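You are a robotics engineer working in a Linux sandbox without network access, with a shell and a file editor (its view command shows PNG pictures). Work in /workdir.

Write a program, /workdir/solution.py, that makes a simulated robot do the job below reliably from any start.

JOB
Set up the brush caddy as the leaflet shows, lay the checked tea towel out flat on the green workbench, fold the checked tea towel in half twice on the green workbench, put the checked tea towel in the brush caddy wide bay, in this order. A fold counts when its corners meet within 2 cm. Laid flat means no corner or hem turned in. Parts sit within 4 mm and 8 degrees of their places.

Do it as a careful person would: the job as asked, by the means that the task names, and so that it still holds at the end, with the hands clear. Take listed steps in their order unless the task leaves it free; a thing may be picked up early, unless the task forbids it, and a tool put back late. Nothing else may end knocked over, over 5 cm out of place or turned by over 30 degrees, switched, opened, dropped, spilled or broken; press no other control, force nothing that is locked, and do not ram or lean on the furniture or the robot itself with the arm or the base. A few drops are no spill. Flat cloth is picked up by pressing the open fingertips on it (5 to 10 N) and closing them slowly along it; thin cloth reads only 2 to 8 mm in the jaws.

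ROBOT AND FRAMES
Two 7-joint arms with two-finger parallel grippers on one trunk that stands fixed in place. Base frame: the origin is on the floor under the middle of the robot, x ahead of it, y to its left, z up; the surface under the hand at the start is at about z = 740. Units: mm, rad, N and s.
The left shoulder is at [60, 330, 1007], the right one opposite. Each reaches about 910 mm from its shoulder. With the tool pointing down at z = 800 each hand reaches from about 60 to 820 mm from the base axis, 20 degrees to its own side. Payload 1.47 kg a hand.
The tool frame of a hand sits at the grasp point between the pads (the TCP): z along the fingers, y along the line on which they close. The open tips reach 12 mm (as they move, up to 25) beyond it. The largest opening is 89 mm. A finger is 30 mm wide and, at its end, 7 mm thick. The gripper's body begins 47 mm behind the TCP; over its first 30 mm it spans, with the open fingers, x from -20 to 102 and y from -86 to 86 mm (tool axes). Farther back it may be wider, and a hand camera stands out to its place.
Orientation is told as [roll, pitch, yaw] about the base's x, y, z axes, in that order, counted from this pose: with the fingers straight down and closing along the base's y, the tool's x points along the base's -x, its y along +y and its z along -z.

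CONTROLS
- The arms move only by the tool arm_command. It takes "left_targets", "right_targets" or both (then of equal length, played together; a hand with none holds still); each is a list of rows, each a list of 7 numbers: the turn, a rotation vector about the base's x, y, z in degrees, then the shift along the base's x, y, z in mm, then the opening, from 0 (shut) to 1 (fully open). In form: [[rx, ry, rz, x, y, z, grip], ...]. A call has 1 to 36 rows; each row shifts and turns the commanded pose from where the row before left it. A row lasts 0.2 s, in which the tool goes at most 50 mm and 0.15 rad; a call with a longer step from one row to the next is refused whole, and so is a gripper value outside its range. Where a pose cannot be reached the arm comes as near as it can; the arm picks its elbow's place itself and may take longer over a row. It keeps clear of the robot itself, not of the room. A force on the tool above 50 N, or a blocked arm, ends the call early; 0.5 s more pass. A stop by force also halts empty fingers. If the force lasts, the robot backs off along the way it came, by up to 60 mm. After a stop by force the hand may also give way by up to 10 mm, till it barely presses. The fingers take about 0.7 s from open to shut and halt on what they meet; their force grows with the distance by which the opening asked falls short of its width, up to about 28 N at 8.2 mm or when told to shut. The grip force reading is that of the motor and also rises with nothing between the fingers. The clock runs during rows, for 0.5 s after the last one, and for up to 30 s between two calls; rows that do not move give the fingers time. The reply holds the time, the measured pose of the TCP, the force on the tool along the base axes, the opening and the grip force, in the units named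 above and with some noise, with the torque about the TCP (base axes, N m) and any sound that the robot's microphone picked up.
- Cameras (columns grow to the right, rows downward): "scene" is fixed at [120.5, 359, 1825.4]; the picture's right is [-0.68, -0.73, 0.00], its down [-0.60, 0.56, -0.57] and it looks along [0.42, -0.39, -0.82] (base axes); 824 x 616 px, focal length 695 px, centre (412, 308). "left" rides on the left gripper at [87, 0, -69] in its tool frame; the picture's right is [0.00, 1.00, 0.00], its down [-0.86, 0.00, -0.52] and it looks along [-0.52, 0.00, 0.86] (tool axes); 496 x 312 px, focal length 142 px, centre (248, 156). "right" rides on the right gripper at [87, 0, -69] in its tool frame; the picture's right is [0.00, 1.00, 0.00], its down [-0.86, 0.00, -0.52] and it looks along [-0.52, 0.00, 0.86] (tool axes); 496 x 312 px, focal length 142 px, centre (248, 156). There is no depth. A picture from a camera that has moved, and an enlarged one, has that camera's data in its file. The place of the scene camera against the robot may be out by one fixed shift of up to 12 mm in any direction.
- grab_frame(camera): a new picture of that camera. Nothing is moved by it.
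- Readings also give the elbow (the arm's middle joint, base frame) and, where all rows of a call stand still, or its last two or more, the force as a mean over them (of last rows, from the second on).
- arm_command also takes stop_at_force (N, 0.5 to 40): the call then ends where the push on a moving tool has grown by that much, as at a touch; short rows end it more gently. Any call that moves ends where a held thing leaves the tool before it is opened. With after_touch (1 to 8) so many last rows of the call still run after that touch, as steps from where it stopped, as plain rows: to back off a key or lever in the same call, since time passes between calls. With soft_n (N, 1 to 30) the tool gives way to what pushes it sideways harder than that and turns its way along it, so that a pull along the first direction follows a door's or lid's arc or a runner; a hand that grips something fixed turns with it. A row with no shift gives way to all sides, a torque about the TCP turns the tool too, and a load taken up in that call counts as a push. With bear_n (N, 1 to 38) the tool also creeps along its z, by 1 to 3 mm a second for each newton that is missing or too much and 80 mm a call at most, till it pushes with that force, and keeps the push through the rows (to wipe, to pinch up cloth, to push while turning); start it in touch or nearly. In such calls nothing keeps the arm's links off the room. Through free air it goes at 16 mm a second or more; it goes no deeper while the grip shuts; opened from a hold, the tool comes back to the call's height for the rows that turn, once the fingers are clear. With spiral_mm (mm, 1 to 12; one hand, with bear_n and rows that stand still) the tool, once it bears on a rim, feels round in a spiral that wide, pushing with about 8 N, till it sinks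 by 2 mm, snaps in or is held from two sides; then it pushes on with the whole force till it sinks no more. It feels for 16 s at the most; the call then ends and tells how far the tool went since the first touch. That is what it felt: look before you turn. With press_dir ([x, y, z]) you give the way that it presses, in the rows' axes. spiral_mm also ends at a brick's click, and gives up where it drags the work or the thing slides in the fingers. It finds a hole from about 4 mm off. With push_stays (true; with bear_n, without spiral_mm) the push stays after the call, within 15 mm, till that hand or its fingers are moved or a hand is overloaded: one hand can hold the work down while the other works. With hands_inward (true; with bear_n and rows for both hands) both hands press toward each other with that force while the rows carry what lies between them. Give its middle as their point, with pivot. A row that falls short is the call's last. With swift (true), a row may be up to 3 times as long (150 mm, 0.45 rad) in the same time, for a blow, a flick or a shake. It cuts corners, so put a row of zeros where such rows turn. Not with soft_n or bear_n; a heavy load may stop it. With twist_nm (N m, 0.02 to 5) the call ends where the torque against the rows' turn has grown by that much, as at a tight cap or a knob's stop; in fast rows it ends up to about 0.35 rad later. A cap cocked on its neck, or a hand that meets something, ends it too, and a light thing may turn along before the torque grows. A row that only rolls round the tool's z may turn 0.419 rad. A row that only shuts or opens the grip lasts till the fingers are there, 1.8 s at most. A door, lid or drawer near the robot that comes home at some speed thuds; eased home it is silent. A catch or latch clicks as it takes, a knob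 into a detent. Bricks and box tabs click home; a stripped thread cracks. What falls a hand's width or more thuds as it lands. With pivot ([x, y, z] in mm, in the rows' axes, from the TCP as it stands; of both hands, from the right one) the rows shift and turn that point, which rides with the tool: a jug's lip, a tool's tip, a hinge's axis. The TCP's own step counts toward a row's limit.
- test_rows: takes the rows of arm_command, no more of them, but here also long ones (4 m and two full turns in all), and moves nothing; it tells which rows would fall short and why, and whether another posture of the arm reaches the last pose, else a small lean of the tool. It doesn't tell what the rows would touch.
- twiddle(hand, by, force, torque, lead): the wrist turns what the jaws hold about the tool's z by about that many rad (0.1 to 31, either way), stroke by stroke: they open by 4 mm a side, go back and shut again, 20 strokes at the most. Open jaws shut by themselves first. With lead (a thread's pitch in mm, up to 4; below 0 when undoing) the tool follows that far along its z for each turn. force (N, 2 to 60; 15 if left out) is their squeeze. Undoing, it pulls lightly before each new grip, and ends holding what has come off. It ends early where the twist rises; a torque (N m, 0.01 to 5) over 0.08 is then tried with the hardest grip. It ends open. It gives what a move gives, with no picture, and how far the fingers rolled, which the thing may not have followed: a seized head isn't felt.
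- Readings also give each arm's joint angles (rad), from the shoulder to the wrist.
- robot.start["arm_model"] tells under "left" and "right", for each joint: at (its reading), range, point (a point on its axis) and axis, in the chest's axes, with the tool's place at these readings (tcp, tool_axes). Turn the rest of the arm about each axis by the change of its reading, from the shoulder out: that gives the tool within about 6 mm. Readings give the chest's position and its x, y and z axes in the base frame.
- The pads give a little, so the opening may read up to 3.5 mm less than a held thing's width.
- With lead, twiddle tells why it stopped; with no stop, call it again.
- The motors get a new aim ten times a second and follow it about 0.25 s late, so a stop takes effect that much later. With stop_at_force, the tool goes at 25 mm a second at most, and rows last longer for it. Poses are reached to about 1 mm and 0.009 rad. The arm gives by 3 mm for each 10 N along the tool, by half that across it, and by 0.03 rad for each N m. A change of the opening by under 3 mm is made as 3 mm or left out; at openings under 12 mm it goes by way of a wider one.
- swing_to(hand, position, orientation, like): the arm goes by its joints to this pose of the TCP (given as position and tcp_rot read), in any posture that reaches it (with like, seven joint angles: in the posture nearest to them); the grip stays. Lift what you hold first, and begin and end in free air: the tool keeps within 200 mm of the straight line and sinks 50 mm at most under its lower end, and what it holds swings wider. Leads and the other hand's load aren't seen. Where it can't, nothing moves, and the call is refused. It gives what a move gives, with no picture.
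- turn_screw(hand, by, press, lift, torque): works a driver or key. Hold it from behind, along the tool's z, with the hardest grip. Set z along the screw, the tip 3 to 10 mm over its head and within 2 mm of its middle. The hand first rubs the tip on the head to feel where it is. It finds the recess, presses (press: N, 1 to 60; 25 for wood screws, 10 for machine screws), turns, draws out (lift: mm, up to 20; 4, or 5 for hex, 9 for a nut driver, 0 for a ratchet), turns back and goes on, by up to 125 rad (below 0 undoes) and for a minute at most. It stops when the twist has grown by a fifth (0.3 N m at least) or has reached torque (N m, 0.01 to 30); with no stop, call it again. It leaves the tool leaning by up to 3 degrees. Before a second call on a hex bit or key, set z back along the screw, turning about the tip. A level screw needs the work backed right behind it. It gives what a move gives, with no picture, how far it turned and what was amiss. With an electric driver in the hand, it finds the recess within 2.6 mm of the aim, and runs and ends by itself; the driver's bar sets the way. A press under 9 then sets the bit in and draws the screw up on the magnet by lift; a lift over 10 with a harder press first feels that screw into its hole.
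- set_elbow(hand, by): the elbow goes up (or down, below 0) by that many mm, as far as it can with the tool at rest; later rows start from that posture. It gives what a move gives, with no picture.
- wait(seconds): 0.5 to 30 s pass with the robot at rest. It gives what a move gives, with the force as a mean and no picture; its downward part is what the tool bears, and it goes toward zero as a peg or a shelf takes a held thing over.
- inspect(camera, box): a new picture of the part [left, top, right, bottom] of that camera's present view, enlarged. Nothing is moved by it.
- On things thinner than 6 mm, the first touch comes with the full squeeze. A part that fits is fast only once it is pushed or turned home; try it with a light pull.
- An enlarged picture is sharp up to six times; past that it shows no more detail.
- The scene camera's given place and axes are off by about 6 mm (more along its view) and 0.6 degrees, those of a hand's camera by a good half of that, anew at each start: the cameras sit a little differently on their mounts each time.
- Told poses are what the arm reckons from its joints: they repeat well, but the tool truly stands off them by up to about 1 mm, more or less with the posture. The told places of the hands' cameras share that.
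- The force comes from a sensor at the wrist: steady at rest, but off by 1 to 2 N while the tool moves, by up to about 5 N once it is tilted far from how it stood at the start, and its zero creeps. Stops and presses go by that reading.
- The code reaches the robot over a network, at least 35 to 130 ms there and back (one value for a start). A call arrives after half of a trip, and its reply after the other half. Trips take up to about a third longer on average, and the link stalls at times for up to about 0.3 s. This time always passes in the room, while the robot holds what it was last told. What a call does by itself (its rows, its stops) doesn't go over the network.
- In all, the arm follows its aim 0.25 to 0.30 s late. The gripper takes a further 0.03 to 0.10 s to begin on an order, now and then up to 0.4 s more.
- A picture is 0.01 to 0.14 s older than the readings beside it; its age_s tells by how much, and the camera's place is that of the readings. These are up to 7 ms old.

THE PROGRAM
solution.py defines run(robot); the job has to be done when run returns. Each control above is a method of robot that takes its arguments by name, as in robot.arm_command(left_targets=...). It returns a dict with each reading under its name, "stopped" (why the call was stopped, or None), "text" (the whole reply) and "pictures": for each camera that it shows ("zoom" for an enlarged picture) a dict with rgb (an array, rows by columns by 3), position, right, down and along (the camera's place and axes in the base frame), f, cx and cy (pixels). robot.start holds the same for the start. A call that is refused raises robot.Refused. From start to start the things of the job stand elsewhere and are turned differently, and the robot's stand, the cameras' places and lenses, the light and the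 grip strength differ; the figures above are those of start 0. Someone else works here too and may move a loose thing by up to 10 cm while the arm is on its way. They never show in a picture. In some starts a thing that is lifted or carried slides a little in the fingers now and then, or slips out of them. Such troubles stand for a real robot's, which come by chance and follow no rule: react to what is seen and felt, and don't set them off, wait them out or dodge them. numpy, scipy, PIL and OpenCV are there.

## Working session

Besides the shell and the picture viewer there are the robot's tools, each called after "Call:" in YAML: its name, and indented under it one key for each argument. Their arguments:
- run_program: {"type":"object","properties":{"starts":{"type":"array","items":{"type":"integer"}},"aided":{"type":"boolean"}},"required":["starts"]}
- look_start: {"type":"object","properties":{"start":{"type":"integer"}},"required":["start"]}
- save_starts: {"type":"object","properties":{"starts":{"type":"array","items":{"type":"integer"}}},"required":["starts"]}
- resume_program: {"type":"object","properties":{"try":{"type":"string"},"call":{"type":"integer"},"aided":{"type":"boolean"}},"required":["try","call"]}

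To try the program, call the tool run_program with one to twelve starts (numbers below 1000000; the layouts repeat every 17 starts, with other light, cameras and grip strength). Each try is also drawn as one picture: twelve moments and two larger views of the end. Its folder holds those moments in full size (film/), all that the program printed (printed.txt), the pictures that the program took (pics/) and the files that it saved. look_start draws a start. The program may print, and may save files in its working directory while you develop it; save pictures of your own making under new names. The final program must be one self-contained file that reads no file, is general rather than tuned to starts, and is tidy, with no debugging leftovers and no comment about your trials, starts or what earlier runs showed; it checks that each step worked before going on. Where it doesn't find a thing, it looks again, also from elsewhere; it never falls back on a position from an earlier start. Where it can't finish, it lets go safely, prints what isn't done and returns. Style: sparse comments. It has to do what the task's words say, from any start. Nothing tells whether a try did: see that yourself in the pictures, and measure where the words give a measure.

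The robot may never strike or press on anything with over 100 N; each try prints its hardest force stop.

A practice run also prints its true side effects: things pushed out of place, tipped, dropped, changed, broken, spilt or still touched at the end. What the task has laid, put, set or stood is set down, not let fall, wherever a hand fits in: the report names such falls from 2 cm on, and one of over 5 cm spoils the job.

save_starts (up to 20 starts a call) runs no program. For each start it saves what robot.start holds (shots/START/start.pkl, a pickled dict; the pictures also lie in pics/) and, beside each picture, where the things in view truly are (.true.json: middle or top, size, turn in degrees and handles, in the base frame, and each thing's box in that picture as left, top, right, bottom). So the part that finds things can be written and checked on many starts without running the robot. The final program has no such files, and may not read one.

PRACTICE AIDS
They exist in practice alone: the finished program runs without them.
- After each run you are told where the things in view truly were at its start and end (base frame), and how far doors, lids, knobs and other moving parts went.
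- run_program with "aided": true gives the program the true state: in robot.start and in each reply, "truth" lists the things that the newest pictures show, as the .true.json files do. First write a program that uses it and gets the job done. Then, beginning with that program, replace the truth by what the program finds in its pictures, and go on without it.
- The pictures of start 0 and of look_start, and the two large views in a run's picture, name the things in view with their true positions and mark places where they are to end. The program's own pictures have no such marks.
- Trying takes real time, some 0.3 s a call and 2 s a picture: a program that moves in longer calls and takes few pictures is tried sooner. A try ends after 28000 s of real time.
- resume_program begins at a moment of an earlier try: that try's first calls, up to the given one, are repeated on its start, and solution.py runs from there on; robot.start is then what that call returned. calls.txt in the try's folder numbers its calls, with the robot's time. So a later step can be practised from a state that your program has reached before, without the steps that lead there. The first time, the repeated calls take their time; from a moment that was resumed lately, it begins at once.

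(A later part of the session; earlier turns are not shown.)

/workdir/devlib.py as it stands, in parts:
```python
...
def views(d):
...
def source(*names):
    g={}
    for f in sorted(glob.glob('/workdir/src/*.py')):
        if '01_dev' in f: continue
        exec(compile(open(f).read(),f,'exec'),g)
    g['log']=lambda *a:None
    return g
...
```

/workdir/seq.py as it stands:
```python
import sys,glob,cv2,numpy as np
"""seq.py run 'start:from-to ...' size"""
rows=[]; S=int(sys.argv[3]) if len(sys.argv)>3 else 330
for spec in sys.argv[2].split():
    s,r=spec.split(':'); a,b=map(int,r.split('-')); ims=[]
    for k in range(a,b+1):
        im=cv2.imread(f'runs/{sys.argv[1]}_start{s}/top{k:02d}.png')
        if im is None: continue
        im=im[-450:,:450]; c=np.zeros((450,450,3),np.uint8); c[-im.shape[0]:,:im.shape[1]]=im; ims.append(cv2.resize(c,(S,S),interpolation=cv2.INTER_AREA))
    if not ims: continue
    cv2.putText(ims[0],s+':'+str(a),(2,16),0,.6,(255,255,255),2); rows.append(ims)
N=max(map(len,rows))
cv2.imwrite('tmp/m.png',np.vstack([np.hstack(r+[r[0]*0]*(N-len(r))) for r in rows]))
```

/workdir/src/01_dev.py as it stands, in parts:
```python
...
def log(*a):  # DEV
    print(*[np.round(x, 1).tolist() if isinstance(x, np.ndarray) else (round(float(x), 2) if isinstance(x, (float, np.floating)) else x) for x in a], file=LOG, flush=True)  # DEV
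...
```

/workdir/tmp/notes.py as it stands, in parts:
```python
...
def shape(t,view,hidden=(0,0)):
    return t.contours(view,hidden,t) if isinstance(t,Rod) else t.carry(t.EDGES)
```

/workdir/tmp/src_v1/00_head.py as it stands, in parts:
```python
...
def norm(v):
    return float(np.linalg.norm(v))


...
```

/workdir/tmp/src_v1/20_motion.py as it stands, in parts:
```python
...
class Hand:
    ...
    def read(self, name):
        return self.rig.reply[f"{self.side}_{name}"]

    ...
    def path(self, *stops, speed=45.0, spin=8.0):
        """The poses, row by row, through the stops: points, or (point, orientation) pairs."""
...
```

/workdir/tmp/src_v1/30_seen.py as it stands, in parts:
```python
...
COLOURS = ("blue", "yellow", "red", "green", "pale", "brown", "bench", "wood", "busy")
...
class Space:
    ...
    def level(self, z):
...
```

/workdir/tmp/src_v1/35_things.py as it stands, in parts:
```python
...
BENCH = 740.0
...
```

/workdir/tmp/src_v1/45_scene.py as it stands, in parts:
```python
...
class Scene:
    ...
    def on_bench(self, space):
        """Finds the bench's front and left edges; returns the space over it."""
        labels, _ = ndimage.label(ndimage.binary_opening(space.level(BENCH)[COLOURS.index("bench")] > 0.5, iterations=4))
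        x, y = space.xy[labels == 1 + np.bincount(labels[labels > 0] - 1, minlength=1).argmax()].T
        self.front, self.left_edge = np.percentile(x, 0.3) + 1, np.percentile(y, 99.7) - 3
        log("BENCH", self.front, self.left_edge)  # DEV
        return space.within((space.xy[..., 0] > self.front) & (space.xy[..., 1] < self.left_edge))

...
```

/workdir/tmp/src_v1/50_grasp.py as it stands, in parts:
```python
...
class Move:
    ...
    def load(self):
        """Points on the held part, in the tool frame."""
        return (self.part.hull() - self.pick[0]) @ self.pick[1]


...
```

```bash
cd /workdir; awk '/MOVE handle/{p=1} /^CHECK handle/{if(p)exit} p' runs/048_start15/log.txt | sed -e 's/\.0\b//g' -e 's/, /,/g' | cut -c1-200; for s in 0 1 2 3 4 7 8 10 12 13; do echo == $s; awk '/MOVE handle/{p=1} /^CHECK handle/{if(p){print;exit}} p' runs/048_start$s/log.txt | grep -E '^(RIM|SHORT|PRESS|CHECK)' | cut -c1-110; done
```

```text
MOVE handle right 6.39 33
CARRY 850 18.69
   . 313.2 rt475 r 20 [583.2,-178.1,894.9] y-91 l0 j3 0.2 F [0.5,0.3,0.6] g 17.9 0.2  
   . 314 rt476 r 1 [584.1,-179,894.6] y-91 l0 j3 0.2 F [0,0.3,-0.1] g 17.9 0.1  
PICK handle 0.68 [-1.5,-0.7,0] [0,0,100] miss [0.1,0.7,-0.8] tilt 0 yaw -90
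   . 314.9 rt477 r 1 [581,-178.8,878.5] y-90 l0 j3 0.2 F [0.4,0.2,-0.1] g 17.9 0.1  
   . 316.7 rt480 r 1 [580.9,-179.8,846.3] y-90 l0 j3 0.2 F [0.2,0.3,0.1] g 17.9 0 {'stop_at_force': 4} 
   . 317.9 rt481 r 2 [580.8,-179.7,846.4] y-90 l0 j3 0.2 F [0.4,0.2,0.3] g 5.9 26.7  
   . 319.1 rt484 r 3 [580.7,-179.4,894.7] y-90 l0 j3 0.2 F [0.4,0,-0.3] g 5.9 26.7  
CARRY 1010 17.03
   . 320.8 rt487 r 3 [581.4,-179.2,1009.5] y-90 l0 j3 0.2 F [0.2,0.3,-0.4] g 5.9 27.1  
   . 323.5 rt492 r 11 [367.9,-150.9,1010.1] y-175 l1 j3 0.3 F [0.4,0,-0.3] g 5.9 27.4  
   . 324.9 rt495 r 4 [367.4,-150,898.7] y-175 l0 j3 0.4 F [0,0.4,0] g 5.9 27.3  
PUT handle 0.72 [0.2,-0.8] 0.21 miss [0.9,-0.1,-0.9] tilt 0 yaw -175
   . 325.8 rt496 r 1 [368.4,-150.7,892.1] y-175 l0 j3 0.4 F [0.4,0.4,0] g 5.9 28.1  
   . 328.9 rt502 r 20 [368.9,-151,876.6] y-175 l0 j3 0.4 F [0.1,0.3,0] g 5.9 26.6 {'stop_at_force': 2.5} stopped in row 13 (right hand): the force on the tool changed by as much as was asked; the comm
   . 329.7 rt503 r 1 [368.9,-151,876.6] y-175 l0 j3 0.4 F [0.3,0,0.1] g 5.9 26.9  
   . 330.4 rt505 r 1 [368.8,-151.1,879.3] y-175 l0 j3 0.4 F [0.3,0.2,-0.2] g 5.9 27.4  
RIM [0.6,-0.3,29.8] [0,0,0] 0
   . 331.2 rt506 r 1 [367.5,-151,879.4] y-175 l0 j3 0.4 F [0.4,0.3,-0.2] g 5.9 27.4  
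   . 333.4 rt511 r 12 [366.9,-150.9,870.4] y-175 l0 j3 0.4 F [0.5,0.6,0.3] g 5.9 26.8 {'stop_at_force': 2.5} stopped in row 8 (right hand): the force on the tool changed by as much as was asked; the c
   . 334.2 rt512 r 1 [366.8,-150.7,870.7] y-175 l0 j3 0.4 F [0.2,0.5,0.9] g 5.9 27.2  
   . 335 rt514 r 1 [366.6,-150.9,873.7] y-175 l0 j3 0.4 F [0.2,0.5,-0.3] g 5.9 27.7  
RIM [-1.6,-0.1,24.2] [0.1,0.2,-0] -0.19
   . 335.8 rt515 r 1 [368.2,-150.7,873.6] y-175 l0 j3 0.4 F [0.4,0.4,-0.6] g 5.9 27.2  
   . 338 rt519 r 8 [368,-150.8,862.6] y-175 l0 j3 0.4 F [0.2,0.4,-0.2] g 5.9 27.4 {'stop_at_force': 2.5} 
   . 339.7 rt523 r 6 [368.6,-150.8,878.1] y-175 l0 j3 0.4 F [0.5,0.4,-0.4] g 5.9 26.6 {'stop_at_force': 7} 
   . 341.2 rt525 r 1 [368.4,-150.3,868] y-175 l0 j3 0.4 F [0.4,0.5,-0.4] g 5.9 27 {'stop_at_force': 7} stopped in row 1 (right hand): the force on the tool changed by as much as was asked; the command
SHORT [0.2,0.5,18.5]
   . 342.6 rt529 r 4 [370.1,-150.3,862.5] y-175 l1 j3 0.4 F [2.3,-0.4,5.8] g 5.9 27.3 {'bear_n': 10,'press_dir': [0,0,-1]} 
PRESS [1.9,0.5,13]
   . 343.4 rt530 r 1 [367.8,-151,884.5] y-175 l0 j3 0.4 F [0.5,0.2,-0.4] g 5.9 27.5  
PUT handle 0.68 [-0.6,0] 0.05 miss [2.1,0.5,-3.1] tilt 3 yaw -175
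   . 344.2 rt532 r 1 [367.9,-150.7,884.4] y-175 l0 j3 0.4 F [0.4,0.3,0] g 5.9 26.6  
   . 347.9 rt540 r 15 [367.9,-150.5,864.3] y-175 l0 j3 0.4 F [0.9,0.4,0.4] g 5.9 26.9 {'stop_at_force': 2.5} stopped in row 15 (right hand): the force on the tool changed by as much as was asked; the 
   . 348.7 rt542 r 1 [368.1,-150.5,864] y-175 l0 j3 0.4 F [0.9,0,1.6] g 5.9 27.2  
   . 349.5 rt544 r 1 [367.7,-150.7,866.9] y-175 l0 j3 0.4 F [0.3,0.6,-0.6] g 5.9 27.2  
RIM [0.1,-0,17.4] [-0,0.1,-0] -0.12
   . 350.3 rt545 r 1 [369.3,-150.3,867.1] y-175 l0 j3 0.4 F [0.1,0.3,-0.1] g 5.9 27.3  
   . 351.7 rt549 r 4 [369.7,-150.2,863.8] y-175 l0 j3 0.4 F [1,0.1,1.9] g 5.9 26.5 {'stop_at_force': 2.5} 
   . 353.4 rt553 r 6 [369.7,-150.3,876.9] y-175 l0 j3 0.4 F [0.4,0.3,0] g 5.9 27.3 {'stop_at_force': 7} 
   . 355.1 rt556 r 1 [370.2,-150,861.7] y-175 l0 j3 0.4 F [0.6,0.3,-0.3] g 5.9 27.2 {'stop_at_force': 7} stopped in row 1 (right hand): the force on the tool changed by as much as was asked; the comma
SHORT [2.6,0.7,12.2]
   . 356.5 rt559 r 4 [371.8,-149.9,857.3] y-175 l1 j3 0.4 F [3.4,0.4,6.1] g 5.9 27.7 {'bear_n': 10,'press_dir': [0,0,-1]} 
PRESS [4.2,0.8,7.8]
   . 358.5 rt562 r 3 [371.6,-149.8,857.2] y-175 l1 j3 0.4 F [0.4,0.2,-0.1] g 17.9 0  
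   . 359.6 rt563 r 2 [369,-150.2,900.9] y-175 l0 j3 0.4 F [0.4,0.6,0] g 17.9 0  
== 0
RIM [-0.4, -0.1, 31.5] [0.1, 0.1, -0.0] -0.06
RIM [0.9, -0.4, 29.6] [0.2, 0.1, -0.1] -0.14
RIM [2.8, -0.4, 16.6] [0.1, 0.0, -0.0] -0.04
SHORT [3.8, -0.2, -0.9]
CHECK handle 0.78 [3.4, -1.4, -0.7] [0.0, 0.0, 100.0] miss [-3.6, 0.6, 0.0] tilt 0 yaw 177.0
== 1
RIM [0.1, -0.2, 24.9] [-0.0, -0.1, -0.0] 0.1
RIM [-0.8, -0.3, 25.2] [-0.0, 0.0, 0.0] -0.01
RIM [-0.4, -0.1, 24.9] [-0.1, -0.0, 0.0] 0.04
RIM [-0.8, -0.4, 24.7] [0.0, -0.1, -0.0] 0.09
RIM [-2.2, -0.2, 24.8] [0.0, 0.0, 0.0] -0.01
RIM [-2.1, -0.4, 24.4] [0.0, -0.0, 0.0] 0.04
SHORT [-2.4, 0.2, 0.1]
CHECK handle 0.77 [-0.3, -0.3, 1.3] [0.0, 0.0, 100.0] miss [1.7, -0.2, 0.0] tilt 0 yaw 177.0
== 2
SHORT [0.3, 0.6, -2.2]
CHECK handle 0.8 [-1.4, -0.5, -1.0] [0.0, 0.0, 100.0] miss [1.3, -0.7, 0.0] tilt 0 yaw 176.0
== 3
RIM [0.0, -0.3, 22.2] [0.1, -0.1, -0.0] 0.11
SHORT [-1.2, 0.1, -2.6]
CHECK handle 0.75 [5.1, -0.2, 0.4] [0.0, 0.0, 100.0] miss [-0.6, 0.1, 0.0] tilt 0 yaw -178.0
== 4
RIM [0.1, 0.6, 31.1] [0.0, -0.0, 0.0] 0.03
RIM [-1.1, 0.3, 18.4] [0.0, -0.0, -0.0] 0.05
SHORT [-2.3, 0.4, -1.3]
CHECK handle 0.77 [-1.7, -1.0, -6.5] [0.0, 0.0, 100.0] miss [1.7, 0.7, 0.0] tilt 0 yaw -177.0
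== 7
SHORT [0.1, 0.4, -0.6]
CHECK handle 0.85 [-0.9, -0.6, 1.1] [0.0, 0.0, 100.0] miss [-0.5, -0.3, 0.0] tilt 0 yaw 179.0
== 8
RIM [0.4, 0.2, 31.0] [-0.0, -0.0, -0.0] 0.03
RIM [-0.9, -0.0, 24.1] [0.0, 0.1, 0.0] -0.08
RIM [-0.5, 0.1, 24.0] [-0.0, 0.1, 0.0] -0.07
SHORT [1.3, 0.5, -0.5]
CHECK handle 0.83 [0.6, -0.7, 0.7] [0.0, 0.0, 100.0] miss [-0.5, 0.9, 0.0] tilt 0 yaw -176.0
== 10
RIM [0.7, 0.0, 22.4] [-0.0, -0.1, -0.0] 0.07
RIM [-0.7, -0.6, 22.0] [-0.0, -0.1, 0.0] 0.06
RIM [-2.4, -0.2, 22.2] [0.0, -0.1, -0.0] 0.06
RIM [-3.6, -0.8, 21.9] [-0.0, -0.1, -0.0] 0.07
SHORT [-4.8, -0.8, 5.0]
CHECK handle 0.8 [2.4, -0.5, -1.5] [0.0, 0.0, 100.0] miss [0.4, 0.4, 0.0] tilt 0 yaw -178.0
== 12
RIM [-0.4, -0.3, 24.6] [0.0, 0.0, -0.0] -0.01
SHORT [1.2, -0.7, -0.1]
CHECK handle 0.83 [-0.0, 0.2, -0.1] [0.0, 0.0, 100.0] miss [0.9, -0.2, 0.0] tilt 0 yaw -180.0
== 13
RIM [-0.2, -0.1, 24.7] [0.0, 0.1, 0.0] 0.11
SHORT [0.9, -0.6, 0.0]
CHECK handle 0.75 [-0.3, -0.4, 4.2] [0.0, 0.0, 100.0] miss [-0.1, 0.0, 0.0] tilt 0 yaw 177.0
```

```bash
cd /workdir; for s in 2 3 8 13; do echo == $s; awk '/^QUAD/{q=$0} /^TOWEL/{t=$0} /^MARK fold1/{p=1; print t; print q} /^MARK (kite|away|toward|tri)/{p=0} p' runs/048_start$s/log.txt | grep -v '^   \.' | sed -e 's/\.0\b//g' -e 's/, /,/g' | cut -c1-170; done; cat runs/048_start2/plan01.json
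```

```text
== 2
TOWEL [[279,-536,744],[274,-260,744],[578,-241,741],[576,-533,741]] 0.94 758 [276,305,292,297]
QUAD [[583.3,-237.3],[281.5,-256.1],[284.8,-538.4],[586.6,-537.4]] [302.4,282.3,301.9,300.1] [7,2,1,10] 0.98
MARK fold1 688.9
PINCH right [435.5,-520.9] -89.35 0 2.4 18.6 766.6
PINCH left [432.6,-263.7] 90.65 0 7.5 2.7 766.9
SPAN 265.1
AIR [474.5,-264.2,946.1] [474,-529.3,945.7] 2.4 2.4
TOWEL [[466,-552,779],[481,-263,767],[508,-248,800],[482,-532,783]] 0.09 935 [290,45,286,26]
TOWEL [[468,-551,744],[484,-257,741],[456,-239,741],[467,-530,745]] 0.52 753 [294,33,291,21]
MARK fold2 737.4
PINCH right [400.4,-404.5] 179.53 0 10.8 22.8 767.4
AIR [400,39.7,1059.8] [413.8,-689.1,965.6] 36.3 4.5
TOWEL [[477,-697,827],[486,-675,823],[462,-664,817],[469,-712,854]] 0.07 980 [24,27,61,32]
TOWEL [[477,-547,753],[488,-545,747],[472,-545,742],[478,-522,751]] 0.26 769 [13,17,25,25]
== 3
TOWEL [[596,-241,743],[591,-534,760],[291,-536,741],[289,-250,742]] 0.96 760 [294,301,286,307]
QUAD [[597.2,-243.3],[286.6,-246.8],[293.9,-538.9],[598.4,-538.1]] [310.7,292.2,304.5,294.8] [1,5,3,3] 1.01
MARK fold1 741.1
PINCH right [445.9,-521.5] -89.17 0 2.6 19.3 766.3
PINCH left [442.1,-262.1] 90.83 0 2.6 20.2 766.3
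SPAN 269.3
AIR [484.2,-263.2,945.4] [485.1,-532.5,945] 2.6 2.6
TOWEL [[493,-249,782],[512,-538,789],[481,-544,777],[480,-257,783]] 0.09 936 [290,34,287,15]
AIR [484.1,-263.3,944.3] [484.8,-532.6,945.1] 2.6 2.6
TOWEL [[494,-249,780],[511,-539,788],[481,-546,778],[477,-258,781]] 0.09 934 [291,32,288,19]
TOWEL [[483,-247,746],[480,-540,761],[479,-544,745],[481,-252,744]] 0.5 761 [293,17,292,6]
MARK fold2 784.3
PINCH right [405.8,-406.8] -179.45 0 9 27.3 766.8
AIR [400.1,39.6,1058.5] [424.8,-690.4,964.8] 36.5 3.5
TOWEL [[496,-656,822],[494,-730,859],[497,-705,822],[495,-686,818]] 0.08 974 [83,45,20,30]
TOWEL [[510,-537,741],[504,-528,767],[498,-554,749],[494,-556,741]] 0.26 767 [28,32,9,25]
== 8
TOWEL [[298,-562,744],[577,-555,744],[567,-243,747],[298,-253,749]] 0.93 766 [279,312,269,309]
QUAD [[580.2,-260.9],[294.5,-255.4],[296.3,-557],[584.4,-551.7]] [285.8,301.7,288.1,290.8] [7,2,2,6] 0.96
MARK fold1 678
PINCH right [440.2,-537.4] -89.42 0 2.4 27.4 766.3
PINCH left [437.5,-275.1] 90.58 0 6.5 23.6 767.2
SPAN 279.2
AIR [484.3,-264.6,946] [485.2,-543.8,945.1] 2.4 2.4
TOWEL [[472,-557,786],[497,-555,790],[526,-246,810],[467,-249,816]] 0.13 937 [25,311,59,309]
TOWEL [[468,-547,741],[471,-556,748],[469,-243,746],[412,-256,741]] 0.5 766 [12,313,59,296]
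MARK fold2 725.7
PINCH right [400.1,-409.6] -179.2 0 6.8 5.4 766.8
AIR [400.7,39.5,1060.8] [425.5,-690,965.7] 36.4 4
TOWEL [[482,-695,831],[485,-710,832],[498,-654,813],[450,-694,808]] 0.08 978 [15,61,63,39]
TOWEL [[487,-546,747],[490,-549,754],[516,-551,742],[455,-565,753]] 0.28 769 [8,29,64,38]
== 13
TOWEL [[606,-574,743],[325,-566,743],[314,-265,741],[592,-267,749]] 0.93 757 [281,301,278,307]
QUAD [[602.4,-258.9],[315.5,-266],[323.2,-568.6],[610,-573.6]] [287,302.7,286.8,314.8] [10,3,2,4] 0.99
MARK fold1 715.4
PINCH right [466.1,-554.1] -88.59 0 2.4 26.9 766.3
PINCH left [459.5,-282.4] 91.41 3 2.4 26.3 766.7
SPAN 281
AIR [513.6,-263.9,945.3] [515.1,-544.9,944.7] 2.4 2.4
TOWEL [[525,-562,802],[517,-555,772],[545,-246,792],[540,-264,820]] 0.11 933 [32,311,34,299]
AIR [513.1,-263.8,944.9] [514.9,-544.5,945] 2.4 2.4
TOWEL [[534,-562,803],[507,-554,773],[536,-243,791],[536,-261,820]] 0.12 934 [41,313,34,301]
TOWEL [[488,-558,746],[515,-547,747],[489,-236,750],[472,-254,753]] 0.52 757 [29,312,25,305]
MARK fold2 763.4
PINCH right [430.2,-406.8] -178.49 0 5.6 6.1 766.7
AIR [400.4,39.4,1059.9] [455.4,-689,965.1] 35.6 3.2
TOWEL [[514,-698,821],[523,-705,813],[523,-668,812],[498,-670,831]] 0.07 975 [14,37,31,34]
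TOWEL [[514,-556,750],[537,-557,746],[526,-555,741],[498,-525,741]] 0.28 766 [23,12,41,36]
{"origin": [723.5962139912306, -180.0], "truth": {"name": "checked tea towel", "centre": [397.0, -476.0, 761.0], "corners": [[348.0, -390.0, 746.0], [386.0, -593.0, 741.0], [424.0, -576.0, 741.0], [375.0, -360.0, 741.0]], "top_z": 797.0, "own_corners": [[375.0, -360.0, 741.0], [356.0, -478.0, 741.0], [386.0, -593.0, 741.0], [409.0, -405.0, 761.0]], "lies_open": 0.2}, "label": ""}
```

```bash
cd /workdir; for s in 2 3 8 13; do echo -n "$s: "; for f in runs/048_start$s/plan*.json; do python3 -c "
import json,sys
d=json.load(open('$f')); print('$f'[-7:-5],d['label'],d['truth']['lies_open'],end=' | ')"; done; echo; done
```

```text
2: 01  0.2 | 02 kite 0.43 | 03 tri 0.51 | 04 first 0.8 | 05 toward 0.81 | 06 away 0.78 | 07 toward 0.94 | 08 fold1 0.52 | 09 fold2 0.26 | 
3: 01  0.18 | 02 kite 0.38 | 03 kite 0.43 | 04 tri 0.39 | 05 first 0.87 | 06 away 0.8 | 07 toward 0.96 | 08 fold1 0.5 | 09 fold2 0.26 | 
8: 01  0.2 | 02 kite 0.33 | 03 tri 0.42 | 04 first 0.9 | 05 away 0.82 | 06 toward 0.93 | 07 fold1 0.5 | 08 fold2 0.28 | 
13: 01  0.18 | 02 kite 0.56 | 03 tri 0.42 | 04 first 0.75 | 05 away 0.75 | 06 away 0.76 | 07 toward 0.93 | 08 fold1 0.52 | 09 fold2 0.28 | 
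```

```bash
cd /workdir; python3 seq.py 048 "2:7-9 3:7-9 8:6-8 13:7-9" 420
```

```text
(no output)
```

View /workdir/tmp/m.png

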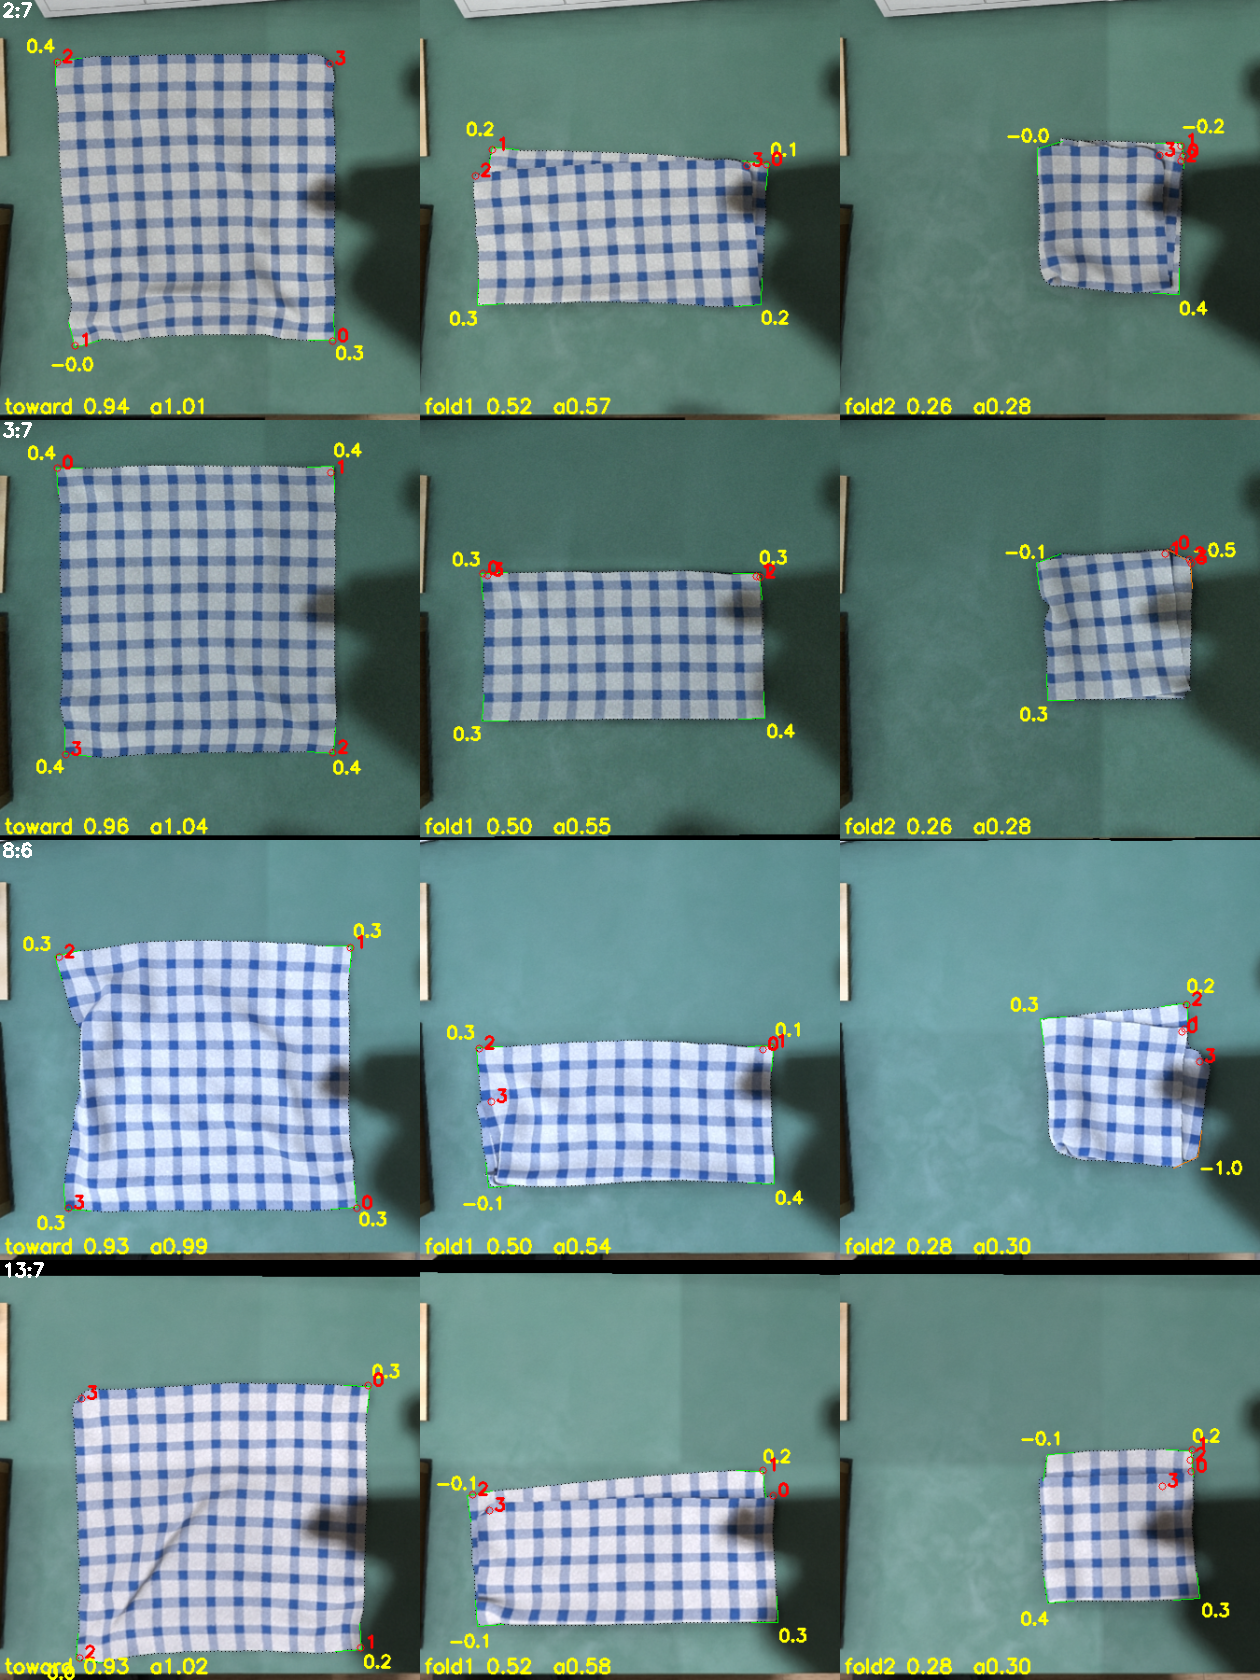

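```bash
cd /workdir; python3 - <<'E'
import glob,json,numpy as np
for f in sorted(glob.glob('runs/048_start*/plan*.json')):
    d=json.load(open(f)); t=d['truth']
    if t and t['lies_open']>0.7:
        C=np.array(t['own_corners'])
        print(f[9:-5].replace('start','').replace('/plan',':'),d['label'],t['lies_open'],(C[:,2]-741).astype(int),np.linalg.norm(C-np.roll(C,-1,0),axis=1).astype(int))
E
```

```text
0:08 first 0.76 [ 3  1  0 25] [263 212 252 279]
1:05 first 0.71 [5 7 1 0] [158 194 194 280]
1:06 away 0.71 [2 8 7 5] [ 96 286 208 300]
1:07 away 0.77 [ 0 34  3  0] [224 263 231 308]
10:08 away 0.78 [15 10  0  0] [260 232 254 190]
12:06 away 0.72 [15  1  3  5] [184 301 206 305]
12:07 toward 0.89 [0 0 4 0] [238 284 284 319]
13:04 first 0.75 [ 3  3 19  9] [255 284 227 293]
13:05 away 0.75 [ 0 23 17  0] [251 285 180 299]
13:06 away 0.76 [18  1  0  9] [228 315 193 293]
13:07 toward 0.93 [2 2 0 8] [281 301 278 307]
2:04 first 0.8 [11  0  4  0] [270 301 274 234]
2:05 toward 0.81 [13  0  5  0] [277 306 267 210]
2:06 away 0.78 [ 0  9 10  5] [292 218 270 226]
2:07 toward 0.94 [3 3 0 0] [276 304 292 297]
3:05 first 0.87 [7 0 9 0] [252 222 294 304]
3:06 away 0.8 [12  1  0  3] [285 172 296 255]
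3:07 toward 0.96 [ 2 19  0  1] [293 300 286 307]
4:05 first 0.79 [ 4 19 10  0] [248 266 250 304]
4:06 away 0.76 [9 0 0 7] [150 288 221 297]
4:07 away 0.78 [ 0  6 10  0] [212 284 234 306]
4:08 away 0.77 [11  2  0  3] [146 286 221 291]
6:05 first 0.79 [14 13  5  1] [221 266 279 265]
8:04 first 0.9 [1 0 0 0] [272 293 254 303]
8:05 away 0.82 [3 7 8 9] [233 304 193 312]
8:06 toward 0.93 [3 3 6 8] [279 312 269 309]
```

```bash
cd /workdir; python3 - <<'E'
import cv2,numpy as np,json
ims=[]
for s,k in ((3,7),(2,7),(13,7),(8,6)):
    im=cv2.imread(f'runs/048_start{s}/plan{k:02d}.png'); d=json.load(open(f'runs/048_start{s}/plan{k:02d}.json'))
    C=np.array(d['truth']['own_corners']); c=(np.array(d['origin'])-C[:,:2].mean(0)).astype(int)
    crop=cv2.getRectSubPix(im,(350,350),(float(c[1]),float(c[0]))); crop=cv2.resize(crop,None,fx=2,fy=2,interpolation=cv2.INTER_CUBIC)
    for i,p in enumerate(C):
        q=((np.array(d['origin'])-p[:2]-c+175)*2).astype(int); cv2.putText(crop,str(i),(q[1]-20 if q[1]<350 else q[1]+8,q[0]),0,.7,(0,0,255),2)
    ims.append(crop)
cv2.imwrite('tmp/m.png',np.vstack([np.hstack(ims[:2]),np.hstack(ims[2:])]))
E
```

```text
(no output)
```

View /workdir/tmp/m.png

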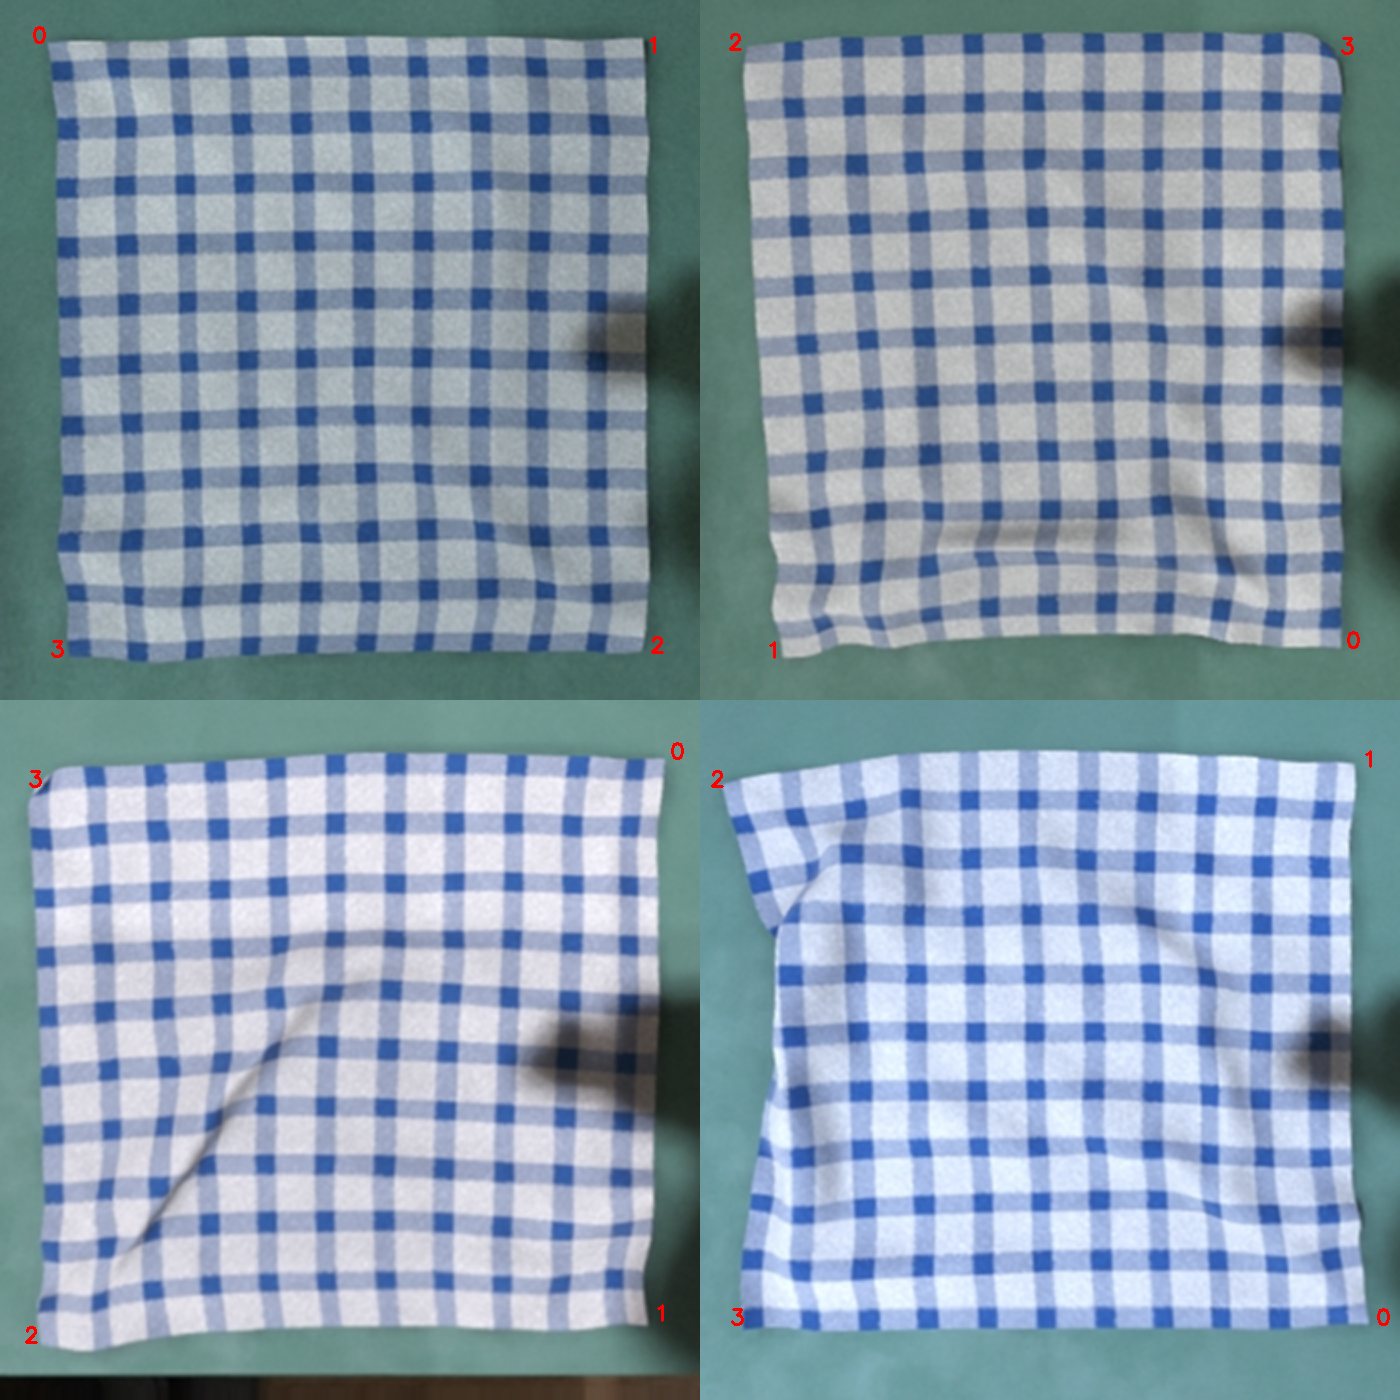

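```bash
cd /workdir; python3 - <<'E'
import glob,json,numpy as np,cv2
ims=[]
for f in sorted(glob.glob('runs/04[5-8]_start*/plan*.json')):
    d=json.load(open(f)); t=d['truth']
    if t and d['label']=='first':
        im=cv2.imread(f.replace('plan','top').replace('json','png'))[-450:,:450]; c=np.zeros((450,450,3),np.uint8); c[-im.shape[0]:,:im.shape[1]]=im
        cv2.putText(c,f[5:-5].replace('start','').replace('/plan',':'),(2,20),0,.7,(255,255,255),2); ims.append(cv2.resize(c,(400,400),interpolation=cv2.INTER_AREA))
ims+=[ims[0]*0]*(-len(ims)%4)
cv2.imwrite('tmp/m.png',np.vstack([np.hstack(ims[i:i+4]) for i in range(0,len(ims),4)]))
E
```

```text
(no output)
```

View /workdir/tmp/m.png

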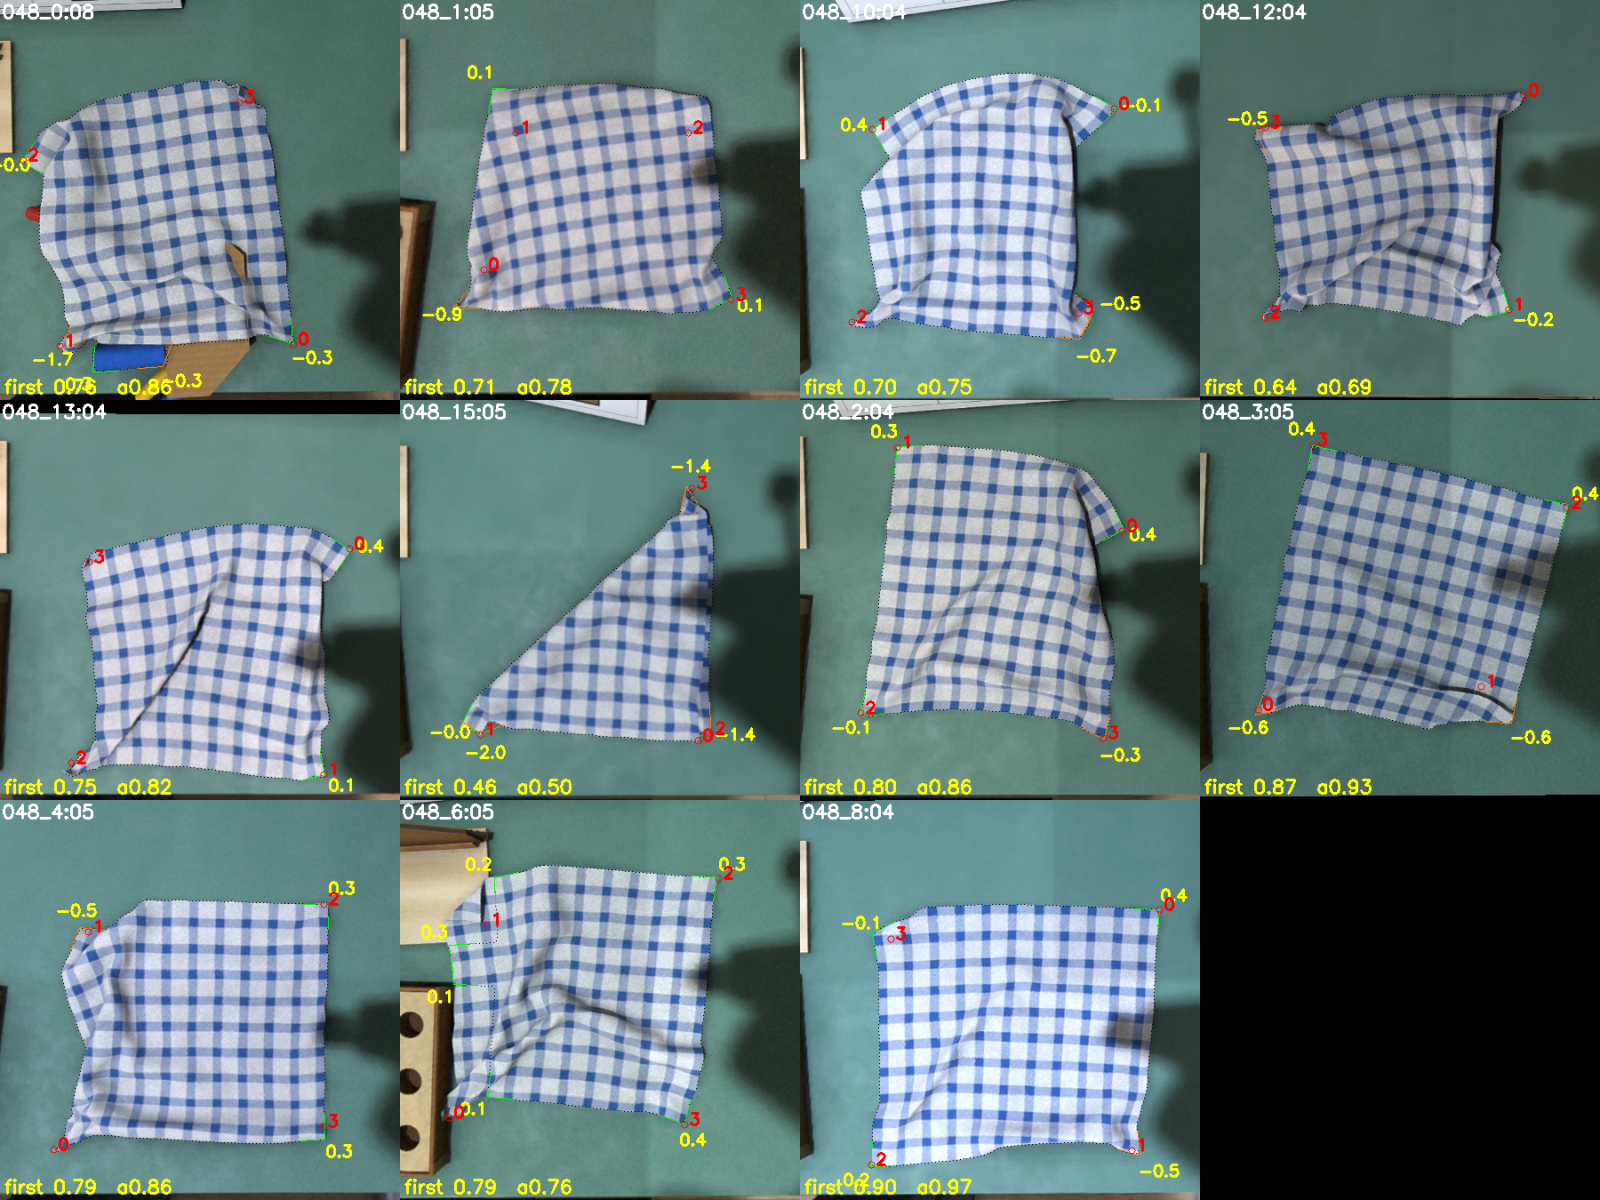

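```bash
cd /workdir; cp -r src tmp/src_v2; cat src/30_seen.py; python3 - <<'E'
import re
p='src/45_scene.py'; s=open(p).read()
old='''        labels, _ = ndimage.label(ndimage.binary_opening(space.level(BENCH)[COLOURS.index("bench")] > 0.5, iterations=4))
        x, y = space.xy[labels == 1 + np.bincount(labels[labels > 0] - 1, minlength=1).argmax()].T
'''
new='''        labels, _ = ndimage.label(ndimage.binary_opening(space.level(BENCH)[COLOURS.index("bench")] > 0.5, iterations=4))
        sizes = np.bincount(labels.ravel())
        sizes[0] = 0
        x, y = space.xy[sizes[labels] > sizes.max() / 8].T
'''
assert old in s; s=s.replace(old,new); open(p,'w').write(s)
E
grep -h '^BENCH' runs/048_start*/log.txt | sort | uniq -c | sort -k3n | head -50; cat devlib.py | head -60
```

```text
# ---------------------------------------------------------------- colours and searching

COLOURS = ("blue", "yellow", "red", "green", "pale", "brown", "bench", "wood", "busy")


def chroma(rgb):
    """Greenness and blueness, which hardly change with the light."""
    r, g, b = np.moveaxis(np.log(rgb + 6), -1, 0)
    return g - (r + b) / 2, b - r


def bench_cast(views):
    green, blue = chroma(np.concatenate([view.smooth[::4, ::4] for view in views]))
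    bench = (green > 0.6 * np.percentile(green, 75)) & (blue > -0.5)
    return np.array([np.median(green[bench]), np.median(blue[bench])])


def colours(view):
    """How much each pixel looks like each of COLOURS; they are judged against the colour of the bench."""
    if "colours" not in view.maps:
        g, b = (channel - cast for channel, cast in zip(chroma(view.smooth), view.lens.cast))
        warm = expit((-g - 0.08) / 0.02) * expit((g + 0.3) / 0.03)
        lush = expit((g - 0.12 * b - 0.085) / 0.02)
        grey = view.smooth.mean(-1)
        busy = cv2.blur(np.abs(grey - cv2.blur(grey, (5, 5))), (5, 5)) / view.level.mean(-1)
        view.maps["colours"] = np.float32(np.dstack([
            expit((b - 2 * g - 0.45) / 0.08),
            expit((g + 0.02) / 0.04) * expit((-b - 1.05) / 0.1),
            expit((-g - 0.33) / 0.035) * expit((-b - 0.9) / 0.1),
            lush * expit((b + 0.85) / 0.08),
            warm * expit((b + 0.88) / 0.05) * expit(-b / 0.08),
            warm * expit((-b - 0.82) / 0.05),
            (1 - lush) * expit((g + 0.085) / 0.015) * expit((0.6 - np.abs(b)) / 0.08),
            warm * expit((-b - 0.1) / 0.08),
            np.minimum(busy / 0.12, 1)]))
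    return view.maps["colours"]


class Space:
    """Level sections through the room: the colours that several pictures agree on at each point."""
    STEP = 3.0

    def __init__(self, views, low, high):
        self.views, self.low, self.levels = views, np.array(low, float), {}
        self.xy = np.stack(np.meshgrid(*(np.arange(a, b, self.STEP) for a, b in zip(low, high)), indexing="ij"), -1)
        self.allowed = np.ones(self.xy.shape[:2], bool)

    def within(self, allowed):
        space = copy.copy(self)
        space.allowed = self.allowed & allowed
        return space

    def level(self, z):
        z = round(z / 4) * 4
        if z not in self.levels:
            points = np.dstack([self.xy, np.full(self.xy.shape[:2], z)])
            total, count = np.zeros(points.shape[:2] + (len(COLOURS),), np.float32), np.zeros(points.shape[:2])
            for view in self.views:
                pixels = view.project(points)
                seen = view.inside(pixels)
                total[seen] += lookup(colours(view), pixels[seen])
                count += seen
            self.levels[z] = np.moveaxis(total / np.float32(np.maximum(count, 1.2))[..., None], -1, 0).copy()
        return self.levels[z]

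    def match(self, groups, yaws, count=1, apart=20.0):
        """The best places (score, x, y, yaw) for groups of samples (colour, points); "not " turns a colour round."""
        shape = np.array(self.xy.shape[:2])
        best, best_yaw = np.zeros(shape, np.float32), np.zeros(shape)
        for yaw in yaws:
            score = np.float32(self.allowed)
            for colour, points in groups:
                total = np.zeros(shape, np.float32)
                for point in np.asarray(points, float) @ turn(UP, yaw).T:
                    shift = np.round(point[:2] / self.STEP).astype(int)
                    a, b = np.maximum(shift, 0), np.maximum(np.minimum(shape + shift, shape), np.maximum(shift, 0))
                    c, d = a - shift, b - shift
                    section = self.level(point[2])[COLOURS.index(colour.split()[-1])]
                    total[c[0]:d[0], c[1]:d[1]] += section[a[0]:b[0], a[1]:b[1]]
                score *= 1 - total / len(points) if colour.startswith("not ") else total / len(points)
            best_yaw[score > best] = yaw
            best = np.maximum(best, score)
        found = []
        for _ in range(count):
            k = np.unravel_index(best.argmax(), best.shape)
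            found.append((float(best[k]), *self.xy[k], best_yaw[k]))
            best[np.linalg.norm(self.xy - self.xy[k], axis=-1) < apart] = 0
        return found


def grid(us, vs, zs):
    return np.stack(np.meshgrid(us, vs, zs), -1).reshape(-1, 3).astype(float)


def circle(radius, z, n=8):
    return ring(z * UP, radius, n)[0]


      1 BENCH 201.0 -146.0
      1 BENCH 201.0 247.0
      1 BENCH 204.0 -107.0
      1 BENCH 204.0 -119.0
      1 BENCH 204.0 -125.0
      1 BENCH 204.0 -90.37
      1 BENCH 204.0 -92.0
      1 BENCH 204.0 -96.72
      1 BENCH 204.0 196.0
      1 BENCH 204.0 247.0
      1 BENCH 204.0 346.0
      3 BENCH 204.0 -101.0
      3 BENCH 204.0 -95.0
      7 BENCH 204.0 -98.0
      1 BENCH 207.0 -113.0
      1 BENCH 207.0 -92.0
      1 BENCH 207.0 -98.0
      1 BENCH 207.0 196.0
      2 BENCH 207.0 247.0
      1 BENCH 252.0 295.0
      1 BENCH 252.0 346.0
      2 BENCH 252.0 298.0
      1 BENCH 300.0 247.0
import pickle,glob,os
def views(d):
    out=[]
    with open(d+'/views.pkl','rb') as f:
        while True:
            try: out.append(pickle.load(f))
            except EOFError: break
    files=sorted(glob.glob(d+'/pics/*.png'))
    files=[f for f in files if not os.path.basename(f).startswith('000_')]
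    if len(files)==len(out):
        for v,f in zip(out,files): v['file']=f
    return out
import numpy as np,cv2
def source(*names):
    g={}
    for f in sorted(glob.glob('/workdir/src/*.py')):
        if '01_dev' in f: continue
        exec(compile(open(f).read(),f,'exec'),g)
    g['log']=lambda *a:None
    return g
def load(g,v,mount=None):
    d=dict(v['data']); d['rgb']=cv2.imread(v['file'])[...,::-1]
    if mount is None and v.get('mount') is not None:
        mount=g['Lens'](); mount.error=v['mount'].copy()
    return g['View'](d,mount)
def things(n):
    import json
    T={}
    for f in glob.glob(f'/workdir/shots/{n%17}/pics/*.true.json'):
        for t in json.load(open(f))['things']: T[t['name']]=t
    return T
def survey_dirs():
    return sorted(glob.glob('/workdir/runs/02[45]_*'))
def truth(d):
    import json
    return json.load(open(d+'/truth.json'))
def draw(view,contours,im=None,col=(0,255,0),s=1):
    if im is None: im=cv2.resize(view.rgb[...,::-1],None,fx=s,fy=s,interpolation=cv2.INTER_CUBIC).copy()
    for p in view.project(contours[0]): cv2.circle(im,tuple(int(round(a)) for a in (p+0.5)*s-0.5),1,col,-1)
    return im
```

```bash
cd /workdir; cat > tmp/edge.py <<'E'
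import sys; sys.path.insert(0,'.')
from devlib import *
g=source(); g['TRUTH']={}
for d in sorted(glob.glob('runs/048_start*'))+sorted(glob.glob('runs/029_start*')):
    vs=views(d); w=[v for v in vs if v['tag']=='wide'][:13]
    w=[v for v in vs[:14] if v['tag']=='wide']
    if 'file' not in w[0]: print(d,'nofile'); continue
    lens={s:g['Lens']() for s in ('left','right')}
    V=[load(g,v,lens[v['camera']]) for v in w]
    for s in lens: lens[s].cast=g['bench_cast']([x for x,v in zip(V,w) if v['camera']==s])
    S=g['Scene'](None); S.on_bench(g['Space'](V,S.LOW,S.HIGH))
    print(d[5:],S.front,S.left_edge,[l for l in open(d+'/log.txt') if l.startswith('BENCH')][:1])
E
python3 tmp/edge.py
```

```text
048_start0 252.0 304.0 ['BENCH 252.0 298.0\n']
048_start1 209.95200000000003 247.0 ['BENCH 207.0 247.0\n']
048_start10 204.0 196.0 ['BENCH 207.0 196.0\n']
048_start12 207.0 348.00700000000506 ['BENCH 204.0 346.0\n']
048_start13 300.0 247.0 ['BENCH 300.0 247.0\n']
048_start15 204.0 199.0 ['BENCH 204.0 196.0\n']
048_start2 207.0 244.0 ['BENCH 204.0 247.0\n']
048_start3 207.0 253.0 ['BENCH 204.0 -125.0\n']
048_start4 255.0 343.0 ['BENCH 252.0 346.0\n']
048_start6 207.0 250.0 ['BENCH 204.0 -95.0\n']
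048_start7 252.0 298.0 ['BENCH 252.0 295.0\n']
048_start8 252.0 301.0 ['BENCH 252.0 298.0\n']
029_start51 249.0 301.0 []
029_start52 204.0 250.0 []
029_start53 207.0 250.0 []
029_start55 252.0 346.0 []
029_start56 252.0 148.0 []
029_start59 252.0 295.0 []
029_start60 204.0 247.0 []
029_start61 198.0 196.0 []
029_start62 249.0 295.0 []
029_start63 207.0 346.0 []
029_start65 303.0 196.0 []
029_start67 204.0 247.0 []
```

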